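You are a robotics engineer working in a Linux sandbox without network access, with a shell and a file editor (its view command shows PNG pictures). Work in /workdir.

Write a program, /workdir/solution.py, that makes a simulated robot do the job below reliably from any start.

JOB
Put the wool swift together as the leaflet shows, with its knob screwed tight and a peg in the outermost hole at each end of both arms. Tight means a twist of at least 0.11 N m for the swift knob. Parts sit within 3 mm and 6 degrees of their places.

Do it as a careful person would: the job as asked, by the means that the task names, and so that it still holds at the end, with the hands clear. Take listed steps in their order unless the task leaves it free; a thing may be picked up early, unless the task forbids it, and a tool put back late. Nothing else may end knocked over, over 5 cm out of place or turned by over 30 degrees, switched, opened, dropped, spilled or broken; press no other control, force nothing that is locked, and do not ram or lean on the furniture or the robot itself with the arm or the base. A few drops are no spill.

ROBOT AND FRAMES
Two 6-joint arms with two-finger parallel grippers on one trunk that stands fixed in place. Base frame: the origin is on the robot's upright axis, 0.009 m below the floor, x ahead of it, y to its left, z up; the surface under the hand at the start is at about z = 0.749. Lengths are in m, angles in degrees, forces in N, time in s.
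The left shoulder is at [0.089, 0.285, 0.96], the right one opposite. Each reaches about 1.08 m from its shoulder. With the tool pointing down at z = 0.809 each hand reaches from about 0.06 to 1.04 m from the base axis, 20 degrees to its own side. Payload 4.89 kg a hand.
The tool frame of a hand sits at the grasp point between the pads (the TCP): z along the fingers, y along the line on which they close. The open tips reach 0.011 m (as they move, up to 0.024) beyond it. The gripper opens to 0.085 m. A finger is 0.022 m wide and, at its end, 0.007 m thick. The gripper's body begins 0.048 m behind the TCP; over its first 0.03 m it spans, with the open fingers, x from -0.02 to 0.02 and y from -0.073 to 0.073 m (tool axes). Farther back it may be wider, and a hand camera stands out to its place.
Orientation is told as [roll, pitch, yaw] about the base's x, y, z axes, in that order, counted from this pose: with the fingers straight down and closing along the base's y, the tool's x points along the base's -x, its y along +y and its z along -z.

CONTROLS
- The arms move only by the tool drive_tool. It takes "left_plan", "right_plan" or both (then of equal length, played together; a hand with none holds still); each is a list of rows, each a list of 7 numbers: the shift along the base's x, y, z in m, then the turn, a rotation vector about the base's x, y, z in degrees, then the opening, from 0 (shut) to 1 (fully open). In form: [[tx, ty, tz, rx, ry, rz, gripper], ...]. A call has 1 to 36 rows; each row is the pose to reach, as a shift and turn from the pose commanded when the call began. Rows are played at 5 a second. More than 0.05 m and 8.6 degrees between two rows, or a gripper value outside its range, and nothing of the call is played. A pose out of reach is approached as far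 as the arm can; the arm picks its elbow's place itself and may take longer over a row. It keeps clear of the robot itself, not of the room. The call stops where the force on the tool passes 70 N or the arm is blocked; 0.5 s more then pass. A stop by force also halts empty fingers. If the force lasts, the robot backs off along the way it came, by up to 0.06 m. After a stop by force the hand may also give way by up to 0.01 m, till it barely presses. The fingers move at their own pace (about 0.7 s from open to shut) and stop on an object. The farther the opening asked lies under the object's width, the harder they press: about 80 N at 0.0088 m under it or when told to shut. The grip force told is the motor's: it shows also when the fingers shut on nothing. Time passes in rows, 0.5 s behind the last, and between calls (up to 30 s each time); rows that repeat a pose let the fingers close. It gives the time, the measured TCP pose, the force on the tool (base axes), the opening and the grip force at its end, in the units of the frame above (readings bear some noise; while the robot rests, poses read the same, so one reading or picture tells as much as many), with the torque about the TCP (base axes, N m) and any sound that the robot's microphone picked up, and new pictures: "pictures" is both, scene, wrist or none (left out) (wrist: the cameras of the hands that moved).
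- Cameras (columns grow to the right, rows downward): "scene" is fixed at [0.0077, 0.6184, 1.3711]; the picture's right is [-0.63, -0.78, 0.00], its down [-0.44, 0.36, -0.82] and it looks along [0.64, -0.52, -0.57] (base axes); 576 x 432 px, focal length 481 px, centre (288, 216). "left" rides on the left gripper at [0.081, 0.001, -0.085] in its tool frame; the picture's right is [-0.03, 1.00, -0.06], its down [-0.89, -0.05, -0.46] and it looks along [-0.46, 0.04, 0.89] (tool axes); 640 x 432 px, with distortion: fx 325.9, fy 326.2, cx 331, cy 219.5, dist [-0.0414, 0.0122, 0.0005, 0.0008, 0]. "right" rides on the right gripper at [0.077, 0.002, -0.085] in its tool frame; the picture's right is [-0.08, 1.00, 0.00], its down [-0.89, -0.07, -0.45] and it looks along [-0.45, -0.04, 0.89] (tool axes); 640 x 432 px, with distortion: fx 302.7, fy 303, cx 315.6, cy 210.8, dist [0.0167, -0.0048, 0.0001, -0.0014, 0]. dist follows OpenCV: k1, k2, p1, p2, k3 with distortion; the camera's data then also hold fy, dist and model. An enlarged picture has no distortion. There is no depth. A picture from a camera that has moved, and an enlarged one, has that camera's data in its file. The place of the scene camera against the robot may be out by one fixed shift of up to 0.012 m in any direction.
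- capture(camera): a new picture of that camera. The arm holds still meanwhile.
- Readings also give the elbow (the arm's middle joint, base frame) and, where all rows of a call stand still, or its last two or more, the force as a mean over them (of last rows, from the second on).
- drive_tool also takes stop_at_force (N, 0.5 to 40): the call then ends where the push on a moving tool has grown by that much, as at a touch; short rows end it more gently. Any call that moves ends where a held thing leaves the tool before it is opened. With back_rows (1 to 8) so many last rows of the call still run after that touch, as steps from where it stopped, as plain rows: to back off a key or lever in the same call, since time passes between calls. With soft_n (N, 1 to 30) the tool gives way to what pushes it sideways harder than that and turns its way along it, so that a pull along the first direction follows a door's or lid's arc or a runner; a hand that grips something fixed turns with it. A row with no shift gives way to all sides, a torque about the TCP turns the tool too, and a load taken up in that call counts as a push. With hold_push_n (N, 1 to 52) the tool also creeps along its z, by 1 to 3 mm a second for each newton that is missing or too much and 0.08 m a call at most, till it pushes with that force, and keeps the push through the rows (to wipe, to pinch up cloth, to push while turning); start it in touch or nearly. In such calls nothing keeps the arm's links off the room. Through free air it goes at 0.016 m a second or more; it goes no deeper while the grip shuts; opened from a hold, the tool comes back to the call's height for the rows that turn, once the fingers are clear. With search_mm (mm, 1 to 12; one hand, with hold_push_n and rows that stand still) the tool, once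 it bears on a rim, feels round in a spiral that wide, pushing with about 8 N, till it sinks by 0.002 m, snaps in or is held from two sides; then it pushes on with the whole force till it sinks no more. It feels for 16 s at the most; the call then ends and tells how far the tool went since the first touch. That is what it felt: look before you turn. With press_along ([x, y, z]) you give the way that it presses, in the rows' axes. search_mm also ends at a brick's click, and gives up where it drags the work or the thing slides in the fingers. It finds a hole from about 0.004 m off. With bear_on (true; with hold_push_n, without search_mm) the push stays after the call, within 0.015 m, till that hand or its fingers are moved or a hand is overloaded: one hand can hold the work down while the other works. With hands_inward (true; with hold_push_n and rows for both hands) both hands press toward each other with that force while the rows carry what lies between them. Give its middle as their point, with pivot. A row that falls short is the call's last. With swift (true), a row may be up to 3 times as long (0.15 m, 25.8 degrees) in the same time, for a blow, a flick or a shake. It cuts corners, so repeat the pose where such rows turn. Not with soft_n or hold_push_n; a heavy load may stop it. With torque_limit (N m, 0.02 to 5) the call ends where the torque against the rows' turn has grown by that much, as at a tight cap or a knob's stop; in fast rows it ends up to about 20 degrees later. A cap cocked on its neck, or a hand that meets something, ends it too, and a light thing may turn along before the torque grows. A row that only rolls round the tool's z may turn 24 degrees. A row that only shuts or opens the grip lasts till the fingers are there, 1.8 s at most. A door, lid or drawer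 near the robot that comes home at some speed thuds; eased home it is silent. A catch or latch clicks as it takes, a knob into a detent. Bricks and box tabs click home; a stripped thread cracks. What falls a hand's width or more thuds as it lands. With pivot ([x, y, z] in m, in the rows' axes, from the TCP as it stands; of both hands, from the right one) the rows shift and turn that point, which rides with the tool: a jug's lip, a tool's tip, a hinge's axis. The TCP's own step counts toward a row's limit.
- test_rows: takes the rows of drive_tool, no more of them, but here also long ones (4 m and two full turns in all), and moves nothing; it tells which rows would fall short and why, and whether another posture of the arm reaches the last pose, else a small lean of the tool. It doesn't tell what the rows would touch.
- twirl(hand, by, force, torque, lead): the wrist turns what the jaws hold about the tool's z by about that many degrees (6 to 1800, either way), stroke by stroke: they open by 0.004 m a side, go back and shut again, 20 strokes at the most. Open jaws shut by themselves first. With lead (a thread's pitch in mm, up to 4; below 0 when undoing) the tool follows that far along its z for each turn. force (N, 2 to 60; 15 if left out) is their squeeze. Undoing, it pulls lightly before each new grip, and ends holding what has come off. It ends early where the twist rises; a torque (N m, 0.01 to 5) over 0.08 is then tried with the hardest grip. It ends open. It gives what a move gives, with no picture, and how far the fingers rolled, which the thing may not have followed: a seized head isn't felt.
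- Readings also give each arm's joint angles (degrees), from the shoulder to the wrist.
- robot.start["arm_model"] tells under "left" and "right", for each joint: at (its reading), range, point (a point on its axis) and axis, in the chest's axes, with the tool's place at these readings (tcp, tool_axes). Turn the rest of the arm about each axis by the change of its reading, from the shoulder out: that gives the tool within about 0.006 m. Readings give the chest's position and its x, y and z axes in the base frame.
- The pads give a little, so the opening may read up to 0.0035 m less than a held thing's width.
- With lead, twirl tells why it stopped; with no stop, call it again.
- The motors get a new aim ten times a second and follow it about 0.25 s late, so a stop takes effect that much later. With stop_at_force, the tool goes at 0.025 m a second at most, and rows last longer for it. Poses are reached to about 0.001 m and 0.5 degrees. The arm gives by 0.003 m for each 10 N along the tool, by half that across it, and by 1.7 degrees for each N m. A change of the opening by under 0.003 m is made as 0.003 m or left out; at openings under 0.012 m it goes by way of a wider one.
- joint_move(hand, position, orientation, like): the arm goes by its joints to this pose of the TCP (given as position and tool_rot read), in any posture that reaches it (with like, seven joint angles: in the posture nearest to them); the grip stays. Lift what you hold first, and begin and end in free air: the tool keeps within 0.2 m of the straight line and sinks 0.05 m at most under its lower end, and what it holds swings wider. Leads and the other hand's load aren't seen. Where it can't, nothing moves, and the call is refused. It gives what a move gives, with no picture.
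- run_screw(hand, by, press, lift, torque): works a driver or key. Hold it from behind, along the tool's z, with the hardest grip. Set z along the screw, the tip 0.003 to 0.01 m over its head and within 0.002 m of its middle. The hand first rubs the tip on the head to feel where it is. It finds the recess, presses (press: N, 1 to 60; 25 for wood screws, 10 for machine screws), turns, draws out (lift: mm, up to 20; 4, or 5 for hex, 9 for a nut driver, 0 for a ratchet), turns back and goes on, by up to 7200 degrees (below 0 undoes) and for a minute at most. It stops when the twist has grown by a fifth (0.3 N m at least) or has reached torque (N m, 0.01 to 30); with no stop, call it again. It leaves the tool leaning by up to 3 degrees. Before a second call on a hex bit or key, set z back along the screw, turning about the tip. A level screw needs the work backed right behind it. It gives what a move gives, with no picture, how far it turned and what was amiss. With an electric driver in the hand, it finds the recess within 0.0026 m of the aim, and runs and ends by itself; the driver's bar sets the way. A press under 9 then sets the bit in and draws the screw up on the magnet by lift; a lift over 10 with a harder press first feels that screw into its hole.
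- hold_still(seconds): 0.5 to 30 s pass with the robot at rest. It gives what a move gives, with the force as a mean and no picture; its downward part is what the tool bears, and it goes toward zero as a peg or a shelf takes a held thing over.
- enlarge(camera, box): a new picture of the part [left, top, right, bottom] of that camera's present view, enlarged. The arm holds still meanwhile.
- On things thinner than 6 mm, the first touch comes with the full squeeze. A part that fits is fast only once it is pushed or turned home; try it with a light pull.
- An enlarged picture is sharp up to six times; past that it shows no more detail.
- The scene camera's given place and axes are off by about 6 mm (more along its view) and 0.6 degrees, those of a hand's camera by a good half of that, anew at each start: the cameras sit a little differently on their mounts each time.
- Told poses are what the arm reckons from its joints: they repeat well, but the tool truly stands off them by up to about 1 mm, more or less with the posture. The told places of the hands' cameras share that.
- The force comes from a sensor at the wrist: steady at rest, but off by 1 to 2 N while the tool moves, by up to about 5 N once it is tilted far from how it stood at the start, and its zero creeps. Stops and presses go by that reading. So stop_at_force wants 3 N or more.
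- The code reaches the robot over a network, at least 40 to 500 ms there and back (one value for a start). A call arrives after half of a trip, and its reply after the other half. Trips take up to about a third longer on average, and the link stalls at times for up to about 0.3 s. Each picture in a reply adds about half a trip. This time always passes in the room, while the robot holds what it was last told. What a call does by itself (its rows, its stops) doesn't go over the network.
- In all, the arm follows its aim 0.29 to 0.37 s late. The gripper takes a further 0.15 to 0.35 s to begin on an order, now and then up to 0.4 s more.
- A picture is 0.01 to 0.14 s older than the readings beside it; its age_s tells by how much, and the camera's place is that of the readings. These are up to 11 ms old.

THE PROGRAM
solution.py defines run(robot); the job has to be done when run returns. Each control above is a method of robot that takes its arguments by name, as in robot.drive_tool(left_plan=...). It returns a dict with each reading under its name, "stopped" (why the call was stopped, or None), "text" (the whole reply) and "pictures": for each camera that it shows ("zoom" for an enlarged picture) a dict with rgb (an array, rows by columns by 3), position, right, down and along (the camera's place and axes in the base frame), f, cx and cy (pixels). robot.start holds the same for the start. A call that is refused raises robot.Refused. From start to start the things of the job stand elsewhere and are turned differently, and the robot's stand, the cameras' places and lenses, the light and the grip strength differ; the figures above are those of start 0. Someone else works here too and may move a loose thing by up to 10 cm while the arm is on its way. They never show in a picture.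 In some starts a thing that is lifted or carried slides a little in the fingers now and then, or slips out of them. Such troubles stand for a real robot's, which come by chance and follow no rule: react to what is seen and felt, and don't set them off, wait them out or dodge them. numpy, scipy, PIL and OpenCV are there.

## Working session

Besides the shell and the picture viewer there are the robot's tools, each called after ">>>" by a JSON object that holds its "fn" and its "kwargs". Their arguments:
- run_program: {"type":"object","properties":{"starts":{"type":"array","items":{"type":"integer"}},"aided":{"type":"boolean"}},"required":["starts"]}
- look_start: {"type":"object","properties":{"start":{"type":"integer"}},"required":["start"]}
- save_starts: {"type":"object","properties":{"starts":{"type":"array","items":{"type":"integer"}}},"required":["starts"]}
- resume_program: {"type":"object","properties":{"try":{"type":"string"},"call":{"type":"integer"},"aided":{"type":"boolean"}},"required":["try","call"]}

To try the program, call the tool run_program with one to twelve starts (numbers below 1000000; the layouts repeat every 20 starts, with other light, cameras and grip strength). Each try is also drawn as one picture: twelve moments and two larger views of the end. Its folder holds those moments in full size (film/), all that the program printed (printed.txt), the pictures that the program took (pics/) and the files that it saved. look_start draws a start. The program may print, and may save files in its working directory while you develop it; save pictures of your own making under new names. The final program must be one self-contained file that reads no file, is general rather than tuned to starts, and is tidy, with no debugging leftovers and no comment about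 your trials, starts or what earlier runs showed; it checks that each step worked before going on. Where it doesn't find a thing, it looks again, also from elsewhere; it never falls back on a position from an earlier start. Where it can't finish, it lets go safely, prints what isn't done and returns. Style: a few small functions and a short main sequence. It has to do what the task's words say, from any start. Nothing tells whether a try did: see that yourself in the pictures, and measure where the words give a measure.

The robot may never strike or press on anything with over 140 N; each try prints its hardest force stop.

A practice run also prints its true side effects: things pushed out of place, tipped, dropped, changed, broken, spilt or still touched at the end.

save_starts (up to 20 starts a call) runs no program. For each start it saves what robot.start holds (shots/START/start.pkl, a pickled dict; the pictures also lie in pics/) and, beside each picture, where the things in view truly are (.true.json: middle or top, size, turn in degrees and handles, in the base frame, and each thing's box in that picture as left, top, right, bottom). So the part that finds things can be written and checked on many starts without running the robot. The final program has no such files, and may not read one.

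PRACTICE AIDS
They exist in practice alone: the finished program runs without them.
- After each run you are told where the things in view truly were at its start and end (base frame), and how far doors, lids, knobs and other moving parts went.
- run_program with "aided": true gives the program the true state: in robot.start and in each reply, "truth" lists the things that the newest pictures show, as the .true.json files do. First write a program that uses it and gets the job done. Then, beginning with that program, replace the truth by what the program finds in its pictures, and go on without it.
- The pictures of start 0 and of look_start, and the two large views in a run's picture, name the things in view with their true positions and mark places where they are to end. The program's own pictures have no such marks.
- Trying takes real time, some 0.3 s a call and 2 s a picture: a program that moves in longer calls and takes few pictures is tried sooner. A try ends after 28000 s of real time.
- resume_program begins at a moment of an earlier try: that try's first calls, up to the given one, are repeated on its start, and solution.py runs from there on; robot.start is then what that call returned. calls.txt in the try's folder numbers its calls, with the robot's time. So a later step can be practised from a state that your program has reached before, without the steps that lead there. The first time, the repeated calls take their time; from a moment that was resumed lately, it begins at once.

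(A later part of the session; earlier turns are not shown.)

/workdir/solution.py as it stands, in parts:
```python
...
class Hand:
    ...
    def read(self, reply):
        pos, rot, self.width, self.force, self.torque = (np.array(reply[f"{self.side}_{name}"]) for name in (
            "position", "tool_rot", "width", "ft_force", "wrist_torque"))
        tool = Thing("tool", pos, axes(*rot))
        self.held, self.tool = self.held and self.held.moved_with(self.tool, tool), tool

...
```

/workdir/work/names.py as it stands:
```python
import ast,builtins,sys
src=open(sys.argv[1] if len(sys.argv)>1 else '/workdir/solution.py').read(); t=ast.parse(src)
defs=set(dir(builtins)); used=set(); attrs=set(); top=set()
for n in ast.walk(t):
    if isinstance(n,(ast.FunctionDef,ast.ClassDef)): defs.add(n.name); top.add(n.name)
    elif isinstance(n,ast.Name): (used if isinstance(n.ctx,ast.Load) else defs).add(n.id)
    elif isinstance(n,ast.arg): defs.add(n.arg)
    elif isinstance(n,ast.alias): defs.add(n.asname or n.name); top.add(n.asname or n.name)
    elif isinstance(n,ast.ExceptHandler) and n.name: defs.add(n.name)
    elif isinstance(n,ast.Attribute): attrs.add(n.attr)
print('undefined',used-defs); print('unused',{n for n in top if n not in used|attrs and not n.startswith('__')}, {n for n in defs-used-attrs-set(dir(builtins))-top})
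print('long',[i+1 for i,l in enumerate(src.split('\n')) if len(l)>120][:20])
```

```bash
cd /workdir && cat src/b_shapes.py src/c_fit.py src/d_map.py
```

```text
# ---------------------------------------------------------------- shapes

@dataclass(eq=False)
class Thing:
    """A thing with the middle of its top face, its axes and its scale."""
    kind: str
    pos: np.ndarray
    rot: np.ndarray
    scale: float = 1.0

    @property
    def mm(self):
        return self.scale * MM

    @property
    def size(self):
        return np.array(SIZES[self.kind]) * self.mm

    @property
    def yaw(self):
        return bearing(self.rot[:, 0])

    @property
    def tilt(self):
        return np.degrees(np.arctan2(span(self.rot[:, 2]), self.rot[2, 2]))

    @property
    def middle(self):
        return (self.pos + self.base) / 2

    @property
    def base(self):
        """The middle of its lower end."""
        return self.placed(-(self.size[2] + TENON * self.mm * (self.kind == "peg")) * UP)

    def placed(self, points):
        return self.pos + points @ self.rot.T

    def local(self, points):
        return (points - self.pos) @ self.rot

    def turned(self, angle):
        return replace(self, rot=spin(angle * UP) @ self.rot)

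    def raised(self, height):
        return replace(self, pos=self.pos + height * UP)

    def drawn_back(self, distance):
        """The thing moved along its own z axis."""
        return replace(self, pos=self.placed(distance * UP))

    def standing_at(self, z):
        return self.raised(z - self.base[2])

    def upright(self):
        return replace(self, rot=spin(self.yaw * UP))

    def pitched(self):
        """A round thing, turned about its own axis till its y axis is level."""
        return replace(self, rot=axes(0, -self.tilt, bearing(-self.rot[:, 2])))

    def beside(self, kind, x=0, z=0):
        """Another thing of the kit, so many mm along and above this one."""
        return replace(self, kind=kind, pos=self.placed(np.array([x, 0, z]) * self.mm))

    def moved_with(self, before, after):
        """The thing as it rides along with another one."""
        return replace(self, pos=after.placed(before.local(self.pos)), rot=after.rot @ before.rot.T @ self.rot)

    def changed(self, by):
        """The thing shifted (mm) and turned (degrees) in its own axes and scaled (%) by seven numbers."""
        return Thing(self.kind, self.placed(by[:3] * MM), self.rot @ spin(by[3:6]), self.scale + by[6] / 100)

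    def distance(self, points):
        """How far the points are from the thing, seen from above."""
        offsets = abs(self.upright().local(points))
        if self.kind in PROFILES:
            return span(offsets) - self.size[0] / 2
        return span(np.maximum(offsets - self.size / 2, 0))

    def bulk(self):
        """Points that fill the thing."""
        points = box_points(self.size * (-0.5, -0.5, -1), self.size * (0.5, 0.5, 0))
        return self.placed(points[span(points) < self.size[0] / 2 + 3 * MM])


def line(a, b, count):
    """An edge as short strokes, each a pair of points."""
    steps = (np.arange(count)[:, None, None] + np.array([[0.5], [0.51]])) / count
    return np.array(a) + steps * np.subtract(b, a)


def ring(radius, z, count=48, lobes=0.0):
    angle = (np.arange(count)[:, None] + np.array([0, 0.01])) * 2 * np.pi / count
    radius = radius * (1 - lobes * np.sin(4 * angle) ** 2)
    return np.stack([radius * np.cos(angle), radius * np.sin(angle), np.full_like(angle, z)], -1)


def round_shape(kind, eye):
    """The edges of a round thing as seen from the eye, and a test for being inside it."""
    corners, rims, walls = PROFILES[kind]
    radii, depths = np.transpose(corners)
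    lobes = 0.095 * (kind == "knob")
    edges = [ring(radii[rim], -depths[rim], lobes=lobes * (radii[rim] == radii.max())) for rim in rims]
    if kind in ("spacer", "washer"):
        edges.append(ring(BORE + (1.15 if kind == "washer" else 0.85), 0, 24))
    for wall, side in product(walls, (-1, 1)):
        graze = np.degrees(np.arccos(min(1, radii[wall] / span(eye))))
        flank = radii[wall] * heading(bearing(eye) + side * graze)
        count = int(4 * np.sqrt(depths[wall + 1] - depths[wall]))
        edges.append(line(flank - depths[wall] * UP, flank - depths[wall + 1] * UP, count))
    return np.concatenate(edges), lambda p: span(p) < np.interp(-p[..., 2], depths, radii * (1 - lobes), 0, 0)


def bar_shape(kind, _eye):
    """The edges of the notched middle of a bar, and a test for being inside it."""
    _, width, height = SIZES[kind]
    half, end = width / 2, 90
    notched, plain = (0, -height) if kind in ("spindle foot", "lower arm") else (-height, 0)
    edges = [] if kind == "spindle foot" else [ring(BORE, max(plain, -height / 2), 40)]
    for y in (-half, half):
        edges += [line((-end, y, plain), (end, y, plain), 48),
                  line((-end, y, notched), (-half, y, notched), 20),
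                  line((half, y, notched), (end, y, notched), 20),
                  line((-half, y, -height / 2), (half, y, -height / 2), 12),
                  line((y, -half, notched), (y, half, notched), 16)]

    def inside(p):
        notch = (abs(p[..., 0]) < half) & (abs(p[..., 2] - notched) < height / 2)
        return (abs(p[..., 1]) < half) & (abs(p[..., 2] + height / 2) < height / 2) & ~notch
    return np.concatenate(edges), inside


def hole_shape(kind, _eye):
    """The edges round a peg's hole in an arm or in the peg block."""
    end, half, _ = np.divide(SIZES[kind], 2)
    edges = [ring(BORE, 0)] + [line((end, -half, 0), (end, half, 0), 16)] * kind.endswith("end")
    edges += [line((-end, y, 0), (end, y, 0), 16) for y in (-half, half)]
    return np.concatenate(edges), lambda p: p[..., 2] < 0


SHAPES = {**dict.fromkeys(PROFILES, round_shape), **dict.fromkeys(BARS, bar_shape),
          **dict.fromkeys(("arm end", "inner hole", "block end"), hole_shape)}

# ---------------------------------------------------------------- measuring in close-ups

class View:
    """A picture without distortion; mount is the camera's error, shared by all of its pictures."""

    def __init__(self, picture, mount):
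        self.picture, self.mount = picture, mount
        self.focal = np.array([picture["f"], picture.get("fy", picture["f"])])
        self.centre = np.array([picture["cx"], picture["cy"]])
        self.rgb = picture["rgb"]
        if "dist" in picture:
            lens = np.vstack([np.column_stack([np.diag(self.focal), self.centre]), UP])
            self.rgb = cv2.undistort(self.rgb, lens, np.array(picture["dist"], float))
        self.smooth = cv2.GaussianBlur(self.rgb.astype(np.float32), (0, 0), 1.0)

    def pose(self):
        told = np.column_stack([self.picture[name] for name in ("right", "down", "along")])
        return self.picture["position"] + told @ self.mount[:3] * MM, told @ spin(self.mount[3:])

    @property
    def eye(self):
        return self.pose()[0]

    def project(self, points):
        eye, rot = self.pose()
        seen = (points - eye) @ rot
        return self.centre + self.focal * seen[..., :2] / np.maximum(seen[..., 2:], MM)

    def shows(self, pixels, margin=4):
        return np.all((pixels > margin) & (pixels < np.array(self.rgb.shape[1::-1]) - margin), -1)

    def pixels_per_mm(self, point):
        return self.focal[0] * MM / np.linalg.norm(point - self.eye)

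    def edge_field(self):
        """Thin edges, as vectors at twice the angle of their normals, so that polarity drops out."""
        gx, gy = (cv2.Sobel(self.smooth, -1, *order) / 8 for order in ((1, 0), (0, 1)))
        field = np.dstack([(gx * gx - gy * gy).sum(2), 2 * (gx * gy).sum(2)])
        field = cv2.GaussianBlur(field, (0, 0), 1.0)
        strength = np.sqrt(np.linalg.norm(field, axis=2))
        floor = 5 * np.median(strength) + 1
        return field / (cv2.dilate(strength, np.ones((7, 7))) ** 2 + floor ** 2)[..., None], floor


def sample(image, pixels):
    flat = pixels.reshape(len(pixels), -1, 2).astype(np.float32)
    values = cv2.remap(image, flat, None, cv2.INTER_LINEAR, borderMode=cv2.BORDER_REPLICATE)
    return values.reshape(*pixels.shape[:-1], -1)


def outline(thing, view):
    """Pixels and normals of the thing's visible edges, and how the pixels follow its seven numbers."""
    eye = thing.local(view.eye) / thing.mm
    strokes, inside = SHAPES[thing.kind](thing.kind, eye)
    rays = strokes[:, 0] + np.geomspace(0.002, 0.5, 20)[:, None, None] * (eye - strokes[:, 0])
    drawn, *nudged = (view.project(other.placed(strokes * other.mm))
                      for other in (thing, *map(thing.changed, 0.01 * np.eye(7))))
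    keep = ~inside(rays).any(0) & view.shows(drawn[:, 0])
    along = (drawn[:, 1] - drawn[:, 0])[keep]
    normals = along[:, ::-1] * (1, -1) / (np.linalg.norm(along, axis=1, keepdims=True) + 1e-12)
    return drawn[keep, 0], normals, np.stack(nudged - drawn, -1)[keep, 0] * 100


def search(thing, views, fields, spread):
    """Rough fit: a shrinking swarm of guesses, scored on less and less blurred edges."""
    random = np.random.default_rng(0)
    outlines = [outline(thing, view) for view in views]
    best = np.zeros((1, 7))
    for share in (1, 0.3, 0.15, 0.08, 0.04):
        guesses = best[random.integers(len(best), size=4000)] + random.normal(size=(4000, 7)) * spread * share
        guesses[:len(best)] = best
        score = -0.004 * ((guesses / np.maximum(spread, 1e-6)) ** 2).sum(1)
        for view, field, (pixels, normals, slopes) in zip(views, fields, outlines):
            if len(pixels):
                blur = max(2.0, 0.15 * share * max(spread[:3].max(), 4) * view.pixels_per_mm(thing.pos))
                doubled = np.column_stack([normals[:, 0] ** 2 - normals[:, 1] ** 2, 2 * normals.prod(1)])
                shifted = pixels + np.tensordot(guesses, slopes, (1, 2))
                found = sample(cv2.GaussianBlur(field, (0, 0), blur), shifted)
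                score += (found * doubled).sum(2).mean(1) * blur / 1.5 / len(views)
        best = guesses[np.argsort(-score)[:int(10 + 60 * share)]]
    return best[0]


def nearest_edges(view, pixels, normals, reach, floor):
    """How far along each normal the nearest clear edge lies, in pixels, and how clear it is."""
    steps = np.arange(-int(reach) - 2, int(reach) + 3)
    along = np.arange(-3, 4, 1.5)[:, None] * (normals[:, ::-1] * (1, -1))[:, None, None]
    strips = sample(view.smooth, pixels[:, None, None] + steps[:, None, None] * normals[:, None, None] + along)
    slope = np.linalg.norm(np.gradient(strips.mean(2), axis=1), axis=2)
    before, here, after = slope[:, :-2], slope[:, 1:-1], slope[:, 2:]
    clear = (here >= before) * (here > after) * here ** 2 / (here ** 2 + floor ** 2)
    best = np.argmax(clear * here ** 0.3 * np.exp(-(steps[1:-1] / reach) ** 2), 1)
    before, here, after, clear = (a[np.arange(len(best)), best] for a in (before, here, after, clear))
    return steps[1:-1][best] + np.clip((after - before) / (4 * here - 2 * before - 2 * after + 1e-6), -1, 1), clear


def fit(thing, views, shift=(0, 0, 0), turn=(0, 0, 0), scale=0):
    """Fit the thing's outline to the views, given how far off it may be (mm, degrees, %).

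    Returns the fitted thing and the share of its outline that lies on edges in the worst view.
    """
    spread = np.array([*shift, *turn, scale], float)
    fields, floors = zip(*(view.edge_field() for view in views))
    change = search(thing, views, fields, spread)
    thing, change = thing.changed(change), change / np.maximum(spread, 1e-9)
    for reach_mm in (1.2, 0.9, 0.7, 0.5, 0.5):
        matrix, vector, support = np.eye(7), -change, []
        for view, floor in zip(views, floors):
            pixels, normals, slopes = outline(thing, view)
            if len(pixels) < 20:
                return thing, 0.0
            reach = max(2.5, reach_mm * view.pixels_per_mm(thing.pos))
            gaps, clear = nearest_edges(view, pixels, normals, reach, floor / 2)
            weights = clear / (1 + (2.5 * gaps / reach) ** 2) ** 2
            rows = np.einsum("nk,nkp->np", normals, slopes) * spread
            matrix = matrix + rows.T * weights @ rows / reach ** 2
            vector = vector + rows.T * weights @ gaps / reach ** 2
            support.append(np.mean((clear > 0.4) & (abs(gaps) < 0.6 * reach)))
        step = np.linalg.solve(matrix, vector)
        thing, change = thing.changed(step * spread), change + step
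    return thing, min(support)


def best_fit(views, guesses, **spread):
    return max((fit(guess, views, **spread) for guess in guesses), key=lambda found: found[1])


def measure(views, *guesses, **spread):
    """The thing fitted to the views, which have to show it."""
    thing, support = best_fit(views, guesses, **spread)
    if support < 0.3:
        raise Trouble(f"the {thing.kind} was not seen where it should be")
    return thing


# ---------------------------------------------------------------- the table from above

CELL = 2 * MM
GRID = np.dstack(np.meshgrid(np.arange(0.28, 1.12, CELL), np.arange(-0.84, 0.84, CELL), 0.0, indexing="ij"))


def table_colours(view, z, step=1):
    """The view laid on the level z, as log colours less the table's own, and a weight for each cell."""
    points = GRID[::step, ::step] + z * UP
    pixels, rays = view.project(points), points - view.eye
    seen = view.shows(pixels, 10)
    colours = np.log(sample(view.rgb, pixels) + np.float32(8))
    central = colours[seen & (span(points - GRID.mean((0, 1))) < 0.45)]
    greenest = central[np.argsort(central[:, 0] - central[:, 1])[:len(central) // 2]]
    return colours - np.median(greenest, 0), seen * (rays[..., 2] / np.linalg.norm(rays, axis=2)) ** 12


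def blend(layers, weights):
    return np.einsum("vij...,vij->ij...", layers, weights / (np.sum(weights, 0) + 1e-9))


def hull(mask):
    return cv2.fillConvexPoly(np.zeros(mask.shape), cv2.convexHull(np.argwhere(mask)[:, ::-1]), 1) > 0


def table_outline(red, seen):
    green = ndimage.binary_opening(seen & (red < 0.08), iterations=2)
    labels = ndimage.label(green)[0]
    areas = np.bincount(labels[green], minlength=1)
    return hull((areas >= 0.15 * areas.max())[labels])


def parts_level(views):
    """The level at which the views of the things on the table agree best."""
    def disagreement(z):
        colours, weights = map(np.array, zip(*(table_colours(view, z, 3) for view in views)))
        reds, weights = colours[..., 0] - colours[..., 1], (weights > 0.01) * 1.0
        red = blend(reds, weights)
        table = ndimage.binary_erosion(table_outline(red, weights.any(0)), iterations=4)
        return blend(abs(reds - red), weights)[table].mean()
    return min(np.arange(0.72, 0.80, 0.004), key=disagreement)


def colour_layers(mosaic, table):
    """How far each cell has the colours of the kit. What is beyond the table counts as wood."""
    def ramp(values, low, high):
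        return np.clip((values - low) / (high - low), 0, 1)
    red, green, blue = np.moveaxis(mosaic, 2, 0)
    wood = ramp((red - blue) / np.clip(ndimage.maximum_filter(red - blue, 9), 0.3, 0.6), 0.35, 0.75)
    dark = ramp(-green, 0.05, 0.8)
    layers = {"wood": np.maximum(wood, ~table), "brown": wood * dark, "white": (1 - wood) * ramp(blue, 0, 0.8),
              "black": (1 - wood) * dark * ramp(red - green, 0, 0.12)}
    return {name: ndimage.gaussian_filter(layer, 0.7) for name, layer in layers.items()}


def template(kind):
    """How a thing shows from above: weighted groups of points (mm) in the map's layers."""
    half, side, _ = np.divide(SIZES[kind], 2)

    def grid(xs, ys):
        return np.array([(x, y, 0) for x in xs for y in ys])

    def circles(*shares):
        return np.concatenate([ring(share * half, 0, 16)[:, 0] for share in shares])
    colour = {"washer": "white", "knob": "black"}.get(kind.split()[-1], "brown")
    if kind == "washer":
        return [(colour, circles(0.55, 0.8), 1), (colour, circles(0.06, 1.2, 1.25, 1.3), -1)]
    if kind in ("spacer", "knob"):
        return [(colour, circles(0.45, 0.75), 1), (colour, circles(1.45), -1)]
    along, across = np.linspace(-0.95, 0.95, 14) * half, np.array([-0.6, 0, 0.6]) * side
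    body, beside = ("wood", -0.7) if colour == "brown" else (colour, -1.3)
    return [(body, grid(along, across), 1), (body, grid(along, (-side - 6, side + 6)), beside),
            (body, grid((4 - half, half - 4), across), 0.3), (body, grid((-4 - half, half + 4), across), -0.3),
            (colour, grid(along, across), -0.3 if kind in BARS else 0.3)]


def on_map(layer, places, points, yaw):
    """The layer's values at points that are turned by the yaw and laid round each of the places."""
    cells = ((places - GRID[0, 0]) / CELL)[:, None, 1::-1] + (points @ spin(yaw * UP).T / CELL)[:, 1::-1]
    return sample(layer, cells)[..., 0]


def outside(things, places, margin):
    """Those of the places that lie neither under nor over one of the things."""
    for thing in things:
        places = places[thing.distance(places) > margin]
    return places


class TableMap:
    """A mosaic of the table top at the height z, in which things are found by colour and outline."""

    def __init__(self, views, z, known_table=False):
        colours, weights = map(np.array, zip(*(table_colours(view, z + 0.015) for view in views)))
        mosaic = blend(colours, weights)
        table = table_outline(mosaic[..., 0] - mosaic[..., 1], weights.any(0)) | known_table
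        self.z, self.layers = z, colour_layers(mosaic, table)
        self.inland = ndimage.distance_transform_edt(ndimage.binary_erosion(table)) * CELL
        smooth = ndimage.gaussian_filter(colours, (0, 1, 1, 0))
        edges = np.linalg.norm(np.hypot(*np.gradient(smooth, axis=(1, 2))), axis=3) > 0.05
        agreed = blend(ndimage.maximum_filter(edges, (1, 9, 9)), (weights > 0) * 1.0) > 0.7
        self.busy = GRID[::2, ::2][((agreed | (self.layers["wood"] > 0.5)) & (self.inland > 0.02))[::2, ::2]]

    def clutter(self, things):
        """Points that fill whatever else stands on the table, such as the leaflet."""
        mask = np.zeros(GRID[::2, ::2].shape[:2], bool)
        mask[tuple(np.rint((outside(things, self.busy, 0.03) - GRID[0, 0]) / CELL / 2).astype(int).T[:2])] = True
        mask = ndimage.binary_opening(ndimage.binary_closing(mask, iterations=2), np.ones((8, 8)))
        labels, count = ndimage.label(ndimage.binary_dilation(mask))
        for label in range(count):
            mask |= hull(mask & (labels == label + 1))
        return (GRID[::2, ::2][mask, None] + np.arange(self.z, self.z + 0.15, 0.015)[:, None] * UP).reshape(-1, 3)

    def find(self, kind, places, scales, known=()):
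        """The best match for this kind of thing near one of the places, apart from the known things."""
        groups, (length, width, height) = template(kind), SIZES[kind]
        unknown = np.all([thing.distance(GRID) > 0.002 + 0.3 * np.clip(thing.pos[2] - self.z - 0.025, 0, 0.06)
                          for thing in known], 0)
        layers = {name: layer * unknown for name, layer in self.layers.items()}

        def match(yaw, scale):
            scores = sum(weight * on_map(layers[layer], places, points * scale * MM, yaw).mean(1)
                         for layer, points, weight in groups)
            return scores.max(), np.argmax(scores), yaw, scale
        trials = product(range(0, 180, 4 if length > width else 180), scales[:1])
        for reach, turn in ((0.15 * length * MM, 1.0), (0.004, 0.3), (0, 0)):
            _, index, yaw, scale = max(match(*trial) for trial in trials)
            thing = Thing(kind, places[index], spin(yaw * UP), scale)
            places = thing.placed(box_points((-reach, -0.004, 0), (reach, 0.004, 0), CELL))
            trials = product(yaw + turn * np.arange(-3, 4), scales)
        return thing.raised(self.z + height * thing.mm)
```

```bash
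cd /workdir && cat src/f_bench.py src/g_zfallen.py
```

```text
# ---------------------------------------------------------------- what lies where

class Bench:
    """The hands, the table, the things on it, and the parts that are already in the swift."""

    def __init__(self, robot):
        self.hands = [Hand(robot, "left"), Hand(robot, "right")]
        self.swift, self.loose, self.mistaken, self.tight = [], [], [], False
        self.level = self.scale = self.map = self.clutter = self.room = self.taken_from = None
        self.arm_turns = cycle((0, 40, 20, -20, -40))

    @property
    def spindle(self):
        return spindle_of(self.swift[0])

    @property
    def arms(self):
        return [part for part in self.swift if part.kind in ARMS]

    @property
    def peg_hand(self):
        return max(self.hands, key=lambda hand: hand.spare_reach(self.lying("peg block")[0].pos))

    def lying(self, *kinds):
        return [thing for thing in self.loose if thing.kind in kinds]

    def is_low(self, thing):
        """Whether a thing is down on the table or its holder, and not up on the swift's arms."""
        return thing.base[2] < self.level + 0.035

    def forget(self, thing):
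        self.loose = [other for other in self.loose if other is not thing]

    def shift_swift(self, before, after, first=0):
        self.swift[first:] = [part.moved_with(before, after) for part in self.swift[first:]]

    def find(self, kind):
        """The best match on the map, in reach, that is neither a known thing nor an earlier mistake."""
        places = self.map.busy
        usable = np.max([hand.spare_reach(places + self.level * UP) for hand in self.hands], 0) > -0.05
        if self.swift:
            usable &= on_map(self.room, places, np.zeros((1, 3)), 0)[:, 0] > 0.015
        if not usable.any():
            raise Trouble(f"no {kind} was seen")
        known = [thing for thing in self.swift + self.loose if thing.kind == "washer" or "washer" not in kind]
        known += [thing for thing in self.mistaken if thing.kind == kind]
        scales = [self.scale] if self.scale else np.arange(0.88, 1.14, 0.015)
        thing = self.map.find(kind, places[usable], scales, known)
        return thing.beside(kind, z=WASHER_POST * (kind == "washer"))


def overviews(hands, aside):
    """Pictures of the whole table."""
    views = []
    for hand in hands:
        hand.park()
    for hand in hands:
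        for x, y, pitch in ((0.46, 0.45, 6), (0.46, 0.15, 6), (0.62, 0.15, 0),
                            (0.76, 0.15, -14), (0.76, 0.45, -14), (0.62, 0.45, 0)):
            hand.go(Thing("tool", np.array([x, y * hand.sign + aside, 1.14]), axes(0, pitch, 0)))
            views.append(hand.overview())
        hand.park()
    return views


def take_bearings(bench, views):
    """Calibrate both cameras, which also gives the table's height and the kit's scale."""
    bench.level = parts_level(views) - 0.01
    bench.map = TableMap(views, bench.level)
    bench.loose = []
    for kind in ARMS:
        bench.loose.append(bench.find(kind))
    ends, seen = [end for arm in bench.loose for end in arm_ends(arm)], []
    for hand in bench.hands:
        seen.append(calibrate(hand, min(ends, key=lambda end: abs(hand.spare_reach(end.pos) - 0.3))))
        hand.park()
    bench.level, bench.scale = np.mean([(end.base[2], end.scale) for end in seen], 0)


def find_parts(bench):
    """Find the parts that are not yet in the swift, and what they stand on. The plainest come first."""
    order = (*ARMS, *FEET, "peg block", "washer", "spacer", "knob")
    blocks, bench.loose = bench.lying("peg block"), bench.lying("washer rest")
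    for kind in sorted((*STACK[len(bench.swift):], "peg block"), key=order.index):
        thing = bench.find(kind)
        unmoved = [block for block in blocks if kind == block.kind and span(block.pos - thing.pos) < 0.035]
        bench.loose += unmoved or [thing]
        if len(bench.lying("washer")) == 2 and not bench.lying("washer rest"):
            one, other = (washer.pos for washer in bench.lying("washer"))
            rest = Thing("washer rest", (one + other) / 2, spin(bearing(one - other) * UP), bench.scale)
            bench.loose.append(rest.standing_at(bench.level))
    block = bench.lying("peg block")[0]
    bench.loose += [block.beside("peg", x, SIZES["peg"][2]).turned(30) for x in (-75, -25, 25, 75)]


def follow_arms(bench, views):
    """Find how far the arms on the swift have turned."""
    for arm in bench.arms[:1]:
        found = TableMap(views, arm.base[2]).find(arm.kind, arm.pos * [(1, 1, 0)], [bench.scale])
        bench.shift_swift(arm, arm.turned(wrap(found.yaw - arm.yaw, 180 / len(bench.arms))), STACK.index(arm.kind))


def survey(bench, aside):
    """Map the table anew. The pictures are taken so far aside from their usual places."""
    views = overviews(bench.hands, aside)
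    if not bench.scale:
        take_bearings(bench, views)
    bench.map = TableMap(views, bench.level, bench.map.inland > 0.01)
    if len(bench.swift) == 1:
        bench.swift.clear()
    follow_arms(bench, views)
    find_parts(bench)
    bench.mistaken.clear()
    if not bench.swift:
        bench.clutter = bench.map.clutter(bench.loose)
        distances = cKDTree(bench.clutter).query(GRID + bench.level * UP, distance_upper_bound=0.3)[0]
        bench.room = np.minimum(distances, 0.3)


def spindle_of(foot):
    return foot.beside("spindle", z=SIZES["spindle"][2])


def peg_in(hole):
    return hole.beside("peg", z=SIZES["peg"][2])


def arm_ends(arm):
    return [arm.turned(angle).beside("arm end", PEG_CIRCLE) for angle in (0, 180)]


# ---------------------------------------------------------------- planning

def ways_round(bench, thing):
    """The turns of a thing that make no difference to it and suit the fingers."""
    step = {"spacer": 15, "washer": 15, "knob": 45, "peg": 60 if bench.is_low(thing) else 180}.get(thing.kind, 180)
    return [replace(thing, rot=thing.rot @ spin(angle * UP)) for angle in range(0, 360, step)]


def strain(hand, tool):
    """How awkward a pose is for the arm and its wrist. Leaning towards the shoulder brings the forearm low."""
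    spare = hand.spare_reach(tool.pos + 0.03 * UP, tool.rot[:, 2])
    wrist = abs(wrap(tool.yaw - hand.easy_yaw(tool.pos)))
    inward = -tool.rot[:, 2] @ heading(hand.easy_yaw(tool.pos))
    return max(0, 2 - 200 * spare) ** 2 + max(0, wrist - 155) - spare + wrist / 300 + 5 * max(0, inward)


def awkwardness(bench, part):
    """A function that rates a hand's hold on the part, in some pose, by the room round it and the strain."""
    others = [thing.bulk() for thing in bench.swift + bench.loose if thing is not part]
    others += [bench.spindle.bulk()] if bench.swift else []
    obstacles = cKDTree(np.concatenate([bench.clutter, *others]))

    def cost(hand, pose, tool=None):
        tool = tool or grip_pose(pose)
        gaps = obstacles.query(gripper_bulk(tool, pose), distance_upper_bound=0.02)[0]
        return np.sum(np.clip(1 - gaps / 0.02, 0, 1) ** 3) + strain(hand, tool)
    return cost


def clear_of_swift(bench, part, tool):
    """Whether the tool can take a part and lift it without touching the swift's arms, if they are above it."""
    body = cKDTree(gripper_bulk(tool, part)[:-12])
    return all(min(thing.distance(part.bulk()).min(), body.query(thing.bulk())[0].min()) > 0.004
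               for thing in bench.swift if thing.kind in (*ARMS, "peg") and thing.base[2] > part.base[2] + 0.02)


def plan_grip(bench, part, seat=None):
    """The hand, and the ways round, in which a part is best taken and put on its seat."""
    cost = awkwardness(bench, part)
    plans = [(hand, *(min(ways_round(bench, pose), key=partial(cost, hand)) for pose in (part, seat or part)))
             for hand in bench.hands]
    return min(plans, key=lambda plan: sum(cost(plan[0], way) for way in plan[1:]))


def seats(foot):
    """The place of each part of the stack, given the spindle foot."""
    tops = np.cumsum([SIZES[kind][2] * (kind not in (*FEET, "upper arm")) for kind in STACK])
    turns = {"cross foot": 90, "lower arm": 45, "upper arm": 135}
    return [foot.beside(kind, z=top).turned(turns.get(kind, 0)) for kind, top in zip(STACK, tops)]


def margins(bar):
    """The things that must not lie under or beside this bar of the swift, with the extra room that they need."""
    if bar.kind in ARMS:
        wanted = {"upper arm": 0.005, "washer": 0.035, "knob": 0.035, "peg": 0.018}
    else:
        wanted = dict.fromkeys((*STACK[2:], "washer rest", "peg block"), 0) | {"cross foot": 0.008, "knob": 0.01}
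    return {kind: margin for kind, margin in wanted.items() if kind != bar.kind and bar.kind in BARS}


def lack(room):
    """A cost that rises steeply as the room to spare runs out. Moving a part costs about 1."""
    return np.exp(2 - room / 0.006)


def crowding(room, places, bar):
    """For each place, the lack of room round the bar if it lay there."""
    axis = np.linspace(-0.5, 0.5, 25)[:, None] * (bar.size[0] - bar.size[1] / 2, 0, 0)
    return lack(on_map(room, places, axis, bar.yaw).min(1) - bar.size[1] / 2)


def best_pose(bench, part, hands, cost):
    """The pose of a part on the table that costs least, of those in reach of the hands."""
    places = np.vstack([part.pos, GRID[::4, ::4][bench.map.inland[::4, ::4] > 0.03] + part.pos[2] * UP])
    spare = np.min([hand.spare_reach(places + 0.15 * UP) for hand in hands], 0)
    places, spare, turns = places[spare > 0], spare[spare > 0], np.arange(-90, 90, 5)
    way = span(places - part.pos) + abs(turns[:, None]) / 500
    costs = [cost(places, part.turned(turn)) for turn in turns] + lack(spare - 0.03) + way + (way > 0)
    turn, place = np.unravel_index(np.argmin(costs), costs.shape)
    if costs.min() > 300:
        raise Trouble(f"there is no room for the {part.kind}")
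    return replace(part.turned(turns[turn]), pos=places[place])


def choose_site(bench, foot):
    """A pose for the spindle foot with room for the swift, its holes in reach and few parts in the way."""
    rooms = {thing: thing.distance(GRID) for thing in bench.loose}
    hand = bench.peg_hand

    def costs(places, pose):
        yield crowding(np.min([rooms[peg] for peg in bench.lying("peg")], 0) - 0.09, places, pose.beside("knob"))
        for bar in seats(pose):
            for thing in bench.lying(*margins(bar)):
                cost = crowding(rooms[thing] - margins(bar)[thing.kind], places, bar)
                yield np.minimum(cost, 1) if thing.kind in (*BARS, "spacer", "knob") else cost
            if bar.kind in FEET:
                yield crowding(np.minimum(bench.room, bench.map.inland + 0.015), places, bar)
            if bar.kind in ARMS:
                yield crowding(bench.room - 0.01, places, bar)
                yield from (lack(hand.spare_reach(places + end.raised(0.11).pos - pose.pos)) for end in arm_ends(bar))
    return best_pose(bench, foot, bench.hands, lambda places, pose: sum(costs(places, pose)))


def in_the_way(bench, seat):
    return [thing for thing in bench.lying(*margins(seat)) if thing.kind in STACK
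            and crowding(thing.distance(GRID) - margins(seat)[thing.kind], seat.pos[None], seat)[0] > 1.5]


def free_place(bench, part, hand, site):
    """The nearest pose for a part that is clear of all things and of the swift that is to stand on the site."""
    rooms = [thing.distance(GRID) - 0.01 for thing in bench.loose + bench.swift if thing is not part]
    rooms += [thing.distance(GRID) - 0.06 for thing in bench.lying("peg")]
    rooms += [bar.distance(GRID) - margins(bar)[part.kind] for bar in seats(site) if part.kind in margins(bar)]
    room = np.min([bench.room - 0.05, bench.map.inland + 0.005, *rooms], 0)
    return best_pose(bench, part, [hand], lambda places, pose: crowding(room, places, pose))


def open_place(bench, giver, taker):
    """The place in reach of one hand where another, or the same, has most room to lean."""
    places = GRID + bench.level * UP
    rooms = [thing.distance(places) - (thing.pos[2] - bench.level) for thing in bench.loose + bench.swift]
    rooms += [bench.room - 0.18, bench.map.inland - 0.04, giver.spare_reach(places), taker.spare_reach(places) - 0.15]
    return places.reshape(-1, 3)[np.argmax(np.min(rooms, 0))]


# ---------------------------------------------------------------- fallen parts

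def find_fallen(bench, hand, spot):
    """The round part that lies at a spot on the map, whichever way up. None if there is none."""
    views = side_views(bench, hand, spot, hand.easy_yaw(spot.pos))
    part = replace(spot, kind=spot.kind.split()[-1])
    guesses = [resting(bench, part, spot.pos, tilt, spot.yaw + yaw) for tilt in TILTS[part.kind]
               for yaw in range(0, 360, 30 if tilt % 180 and part.kind != "peg" else 180)]
    along = max(6, SIZES[part.kind][2] / 8)
    part, _ = best_fit(views, guesses, shift=(6, 6, along), turn=np.add((6, 6, 0), yaw_doubt(part)))
    part, support = fit(part, views, shift=(1, 1, 1), turn=np.add((2, 2, 0), yaw_doubt(part)))
    return part if support > 0.5 else None


def leaning_grips(bench, part, lean):
    """The poses in which the tool can hold a fallen part, leaning so far to its camera's side and the part's top."""
    holds = [(25 * (part.kind == "peg"), 0, 0)]
    if part.kind == "peg" and not lean:
        holds = product((25, 0, -20, 45), (0, -5, 5), (0, 180))
    for along, across, turn in holds:
        rot = axes(0, -lean, bearing(part.rot[:, 1]) - 90 + turn)
        tool = Thing("tool", part.middle + part.rot @ (0, across, along) * part.mm + 0.016 * rot[:, 2], rot)
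        yield tool.raised(max(0, bench.level + 2.5 * MM - gripper_bulk(tool, part)[:, 2].min()))


def take_fallen(bench, hand, part, lean):
    """Grip a fallen part across its axis. The finger tips may come down on what it lies on."""
    part = part.pitched()
    tools = [tool for tool in leaning_grips(bench, part, lean) if clear_of_swift(bench, part, tool)]
    if not tools:
        uncover(bench, f"the fallen {part.kind} lies too close to the swift")
    tool = min(tools, key=partial(awkwardness(bench, part), hand, part))
    hand.opening = part.size[1] + 2 * FINGER_GAP
    travel(bench, hand, tool)
    descend(hand, tool.raised(0.012))
    if hand.feel_to(tool):
        hand.go(hand.tool.raised(0.004))
    hand.shut_on(part)
    bench.taken_from = hand.held = hand.held.pitched()


def tip_over(bench, hand, tilt, taker):
    """Lay the held part down with this tilt where the taker can get at it, and see how it has come to rest."""
    cost, place = awkwardness(bench, None), open_place(bench, hand, taker)

    def rating(pose):
        return cost(hand, pose, hand.bringing(pose)) + cost(taker, pose, next(leaning_grips(bench, pose, LEAN)))
    goal = min((resting(bench, hand.held, place, tilt, yaw) for yaw in range(0, 360, 15)), key=rating)
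    travel(bench, hand, hand.bringing(goal))
    hand.feel_to(hand.bringing(goal), step=0.005)
    hand.release()
    return find_fallen(bench, taker, Thing(f"fallen {goal.kind}", goal.middle, hand.tool.upright().rot, goal.scale))


def put_in_block(bench, hand):
    """Stand the held peg in a hole at one end of the block."""
    cost, block = awkwardness(bench, None), bench.lying("peg block")[0]

    def seats_in(end):
        return [peg_in(end).turned(angle) for angle in range(0, 360, 15)]

    def rating(seat):
        return cost(hand, seat, hand.bringing(seat))
    end = min((block.turned(angle).beside("block end", 75) for angle in (0, 180)),
              key=lambda end: min(map(rating, seats_in(end))))
    end = measure(side_views(bench, hand, end, hand.easy_yaw(end.pos)), end, shift=(6, 6, 1), turn=(0, 0, 2))
    set_down(bench, hand, min(seats_in(end), key=rating))
    return identify(bench, bench.loose[-1])


def stand_up(bench, hand, part):
    """Get a fallen part upright. The hand can lean only one way where it lies, so it is moved to an open place."""
    kind = part.kind
    for lean in (0, LEAN, LEAN, LEAN):
        if part and part.tilt > 6:
            take_fallen(bench, hand, part, lean)
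            if kind != "peg":
                part = tip_over(bench, hand, max(0, part.tilt - lean - (90 - LEAN)), hand)
            elif lean:
                part = put_in_block(bench, hand)
            else:
                part, hand = tip_over(bench, hand, 90, bench.peg_hand), bench.peg_hand
    if not part or part.tilt > 6:
        raise Trouble(f"the fallen {kind} could not be stood up")
    bench.forget(part)
    bench.loose.append(part.upright())
    return bench.loose[-1]


def push_over(bench, spot):
    """Lay a bar that has landed on its edge on its proper face, by a rising push with the shut fingers."""
    hand, way, _ = plan_grip(bench, spot)
    _, width, height = way.size
    rots = [axes(roll, 0, way.yaw) for roll in (-90, 90)]
    guesses = [replace(way, pos=way.base + (width * UP + height * rot[:, 2]) / 2, rot=rot) for rot in rots]
    bar = measure(side_views(bench, hand, way, way.yaw), *guesses, shift=(6, 1, 6), turn=(3, 1.5, 0))
    edge = bar.pos + way.rot @ (0.045, 0, width / 2 + FINGER_TIP - 0.007)
    start, end = (Thing("tool", edge + gap * (bar.rot[:, 2] - 0.35 * UP), way.rot) for gap in (0.02, -0.02))
    hand.opening = 0
    travel(bench, hand, start)
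    descend(hand, start)
    hand.feel_to(end, force=10)
    bench.mistaken.clear()


def hand_over(bench, giver, taker, kind):
    """Pass a bar between level hands, high over the table. The taker sees its other face, as this kind of bar."""
    middle = np.array([0.52, -0.03, bench.level + 0.3])
    giver.rise(middle[2])
    giver.go(giver.bringing(replace(giver.held, pos=middle, rot=axes(90, 0, -45 - 90 * giver.sign))))
    check_hold(giver)
    bar = replace(giver.held, kind=kind, pos=giver.held.base, rot=giver.held.rot @ axes(0, 180, 0))
    taker.opening = bar.size[1] + 2 * FINGER_GAP
    taker.go(grip_pose(bar).drawn_back(0.08))
    descend(taker, grip_pose(bar).drawn_back(0.03))
    bar = measure([taker.look(bar)], bar, shift=(3, 3, 1), turn=(1, 1, 1))
    descend(taker, grip_pose(bar))
    taker.shut_on(bar)
    giver.release()
    giver.go(giver.tool.drawn_back(0.08))


def turn_over(bench, bar, kind):
    """Make a bar that has landed upside down this kind of bar again."""
    giver = plan_grip(bench, bar)[0]
    taker = next(hand for hand in bench.hands if hand is not giver)
    place = free_place(bench, bar, taker, (bench.swift + bench.lying("spindle foot"))[0])
    place = min(ways_round(bench, replace(place, kind=kind)), key=partial(awkwardness(bench, bar), taker))
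    fetch(bench, bar, None)
    hand_over(bench, giver, taker, kind)
    bench.taken_from = place
    set_down(bench, taker, place)


def recover(bench, kind):
    """Look for a part that has fallen over, first where an upright one seemed to be, and set it right."""
    spots = [thing for thing in bench.mistaken if thing.kind in look_alikes(kind)]
    if spots and kind in BARS:
        push_over(bench, replace(spots[0], kind=kind))
        raise Trouble(f"the {kind} had to be laid flat")
    if kind in ("cross foot", *ARMS):
        turn_over(bench, bench.lying(*look_alikes(kind))[-1], kind)
        raise Trouble(f"the {kind} had to be turned over")
    for _ in range((len(spots) + 3) * (kind in TILTS)):
        spot = replace(spots.pop(), kind=f"fallen {kind}") if spots else bench.find(f"fallen {kind}")
        hand = plan_grip(bench, spot, bench.lying("peg block")[0] if kind == "peg" else None)[0]
        if part := find_fallen(bench, hand, spot):
            return stand_up(bench, hand, part)
        bench.mistaken.append(spot)
    uncover(bench, f"no {kind} was seen")
```

```bash
cd /workdir && cp -r src work/src_060 && cat > final.sh <<'E'
cd /workdir; python - <<'P'
import glob
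parts=[open(f).read().strip('\n') for f in sorted(glob.glob('src/[a-y]_*.py'))]
open('solution.py','w').write('\n\n\n'.join(parts)+'\n')
P
python -c "import solution"; wc -l solution.py; awk 'length>120' solution.py | wc -l
E
sh final.sh; python work/names.py; grep -n "open(\|print(\|truth\|pickle" solution.py; python -m pyflakes solution.py 2>&1 | head; python -m pycodestyle --max-line-length=120 solution.py 2>&1 | head; grep -n "#" solution.py
```

```text
1574 solution.py
0
undefined set()
unused {'run'} {'_eye', '_'}
long []
1568:            print(f"Trouble: {trouble}.")
1572:        print("Not done:", *steps, "set all four pegs", sep="\n- ")
python3.13: No module named pyflakes
python3.13: No module named pycodestyle
21:FINGER_TIP = 0.024      # how far the tips reach beyond the TCP
22:FINGER_GAP = 0.008      # left between a thing and each opened finger
23:PITCH = 1.25 * MM       # of the spindle's thread
24:LEAN = 35               # how far a hand on the table can lean to its camera's side
25:TIGHT = 0.25            # N m, well over the twist asked for
27:# The kit's proportions in mm; the cameras measure its actual scale. Length, width and height:
36:# Round things: their corners (radius, depth) from the top down, and the rims and walls that show.
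45:# The angles from upright at which round parts may come to rest after a fall.
90:# ---------------------------------------------------------------- shapes
235:# ---------------------------------------------------------------- measuring in close-ups
370:# ---------------------------------------------------------------- the table from above
503:# ---------------------------------------------------------------- hands
505:LENS = np.array([-0.08, 0.0, 0.085])    # roughly, in the tool's axes, whose z is taken to point up
506:WRIST = 0.242                           # behind the TCP
700:# ---------------------------------------------------------------- what lies where
831:# ---------------------------------------------------------------- planning
956:# ---------------------------------------------------------------- handling parts
958:# Shifts (mm) along and across the fingers and turns (degrees) to try where a part catches.
1212:# ---------------------------------------------------------------- fallen parts
1364:# ---------------------------------------------------------------- the job
1366:# Where to aim a peg (mm): out along the arm, as it catches more easily on the hole's inner side, and across it.
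```

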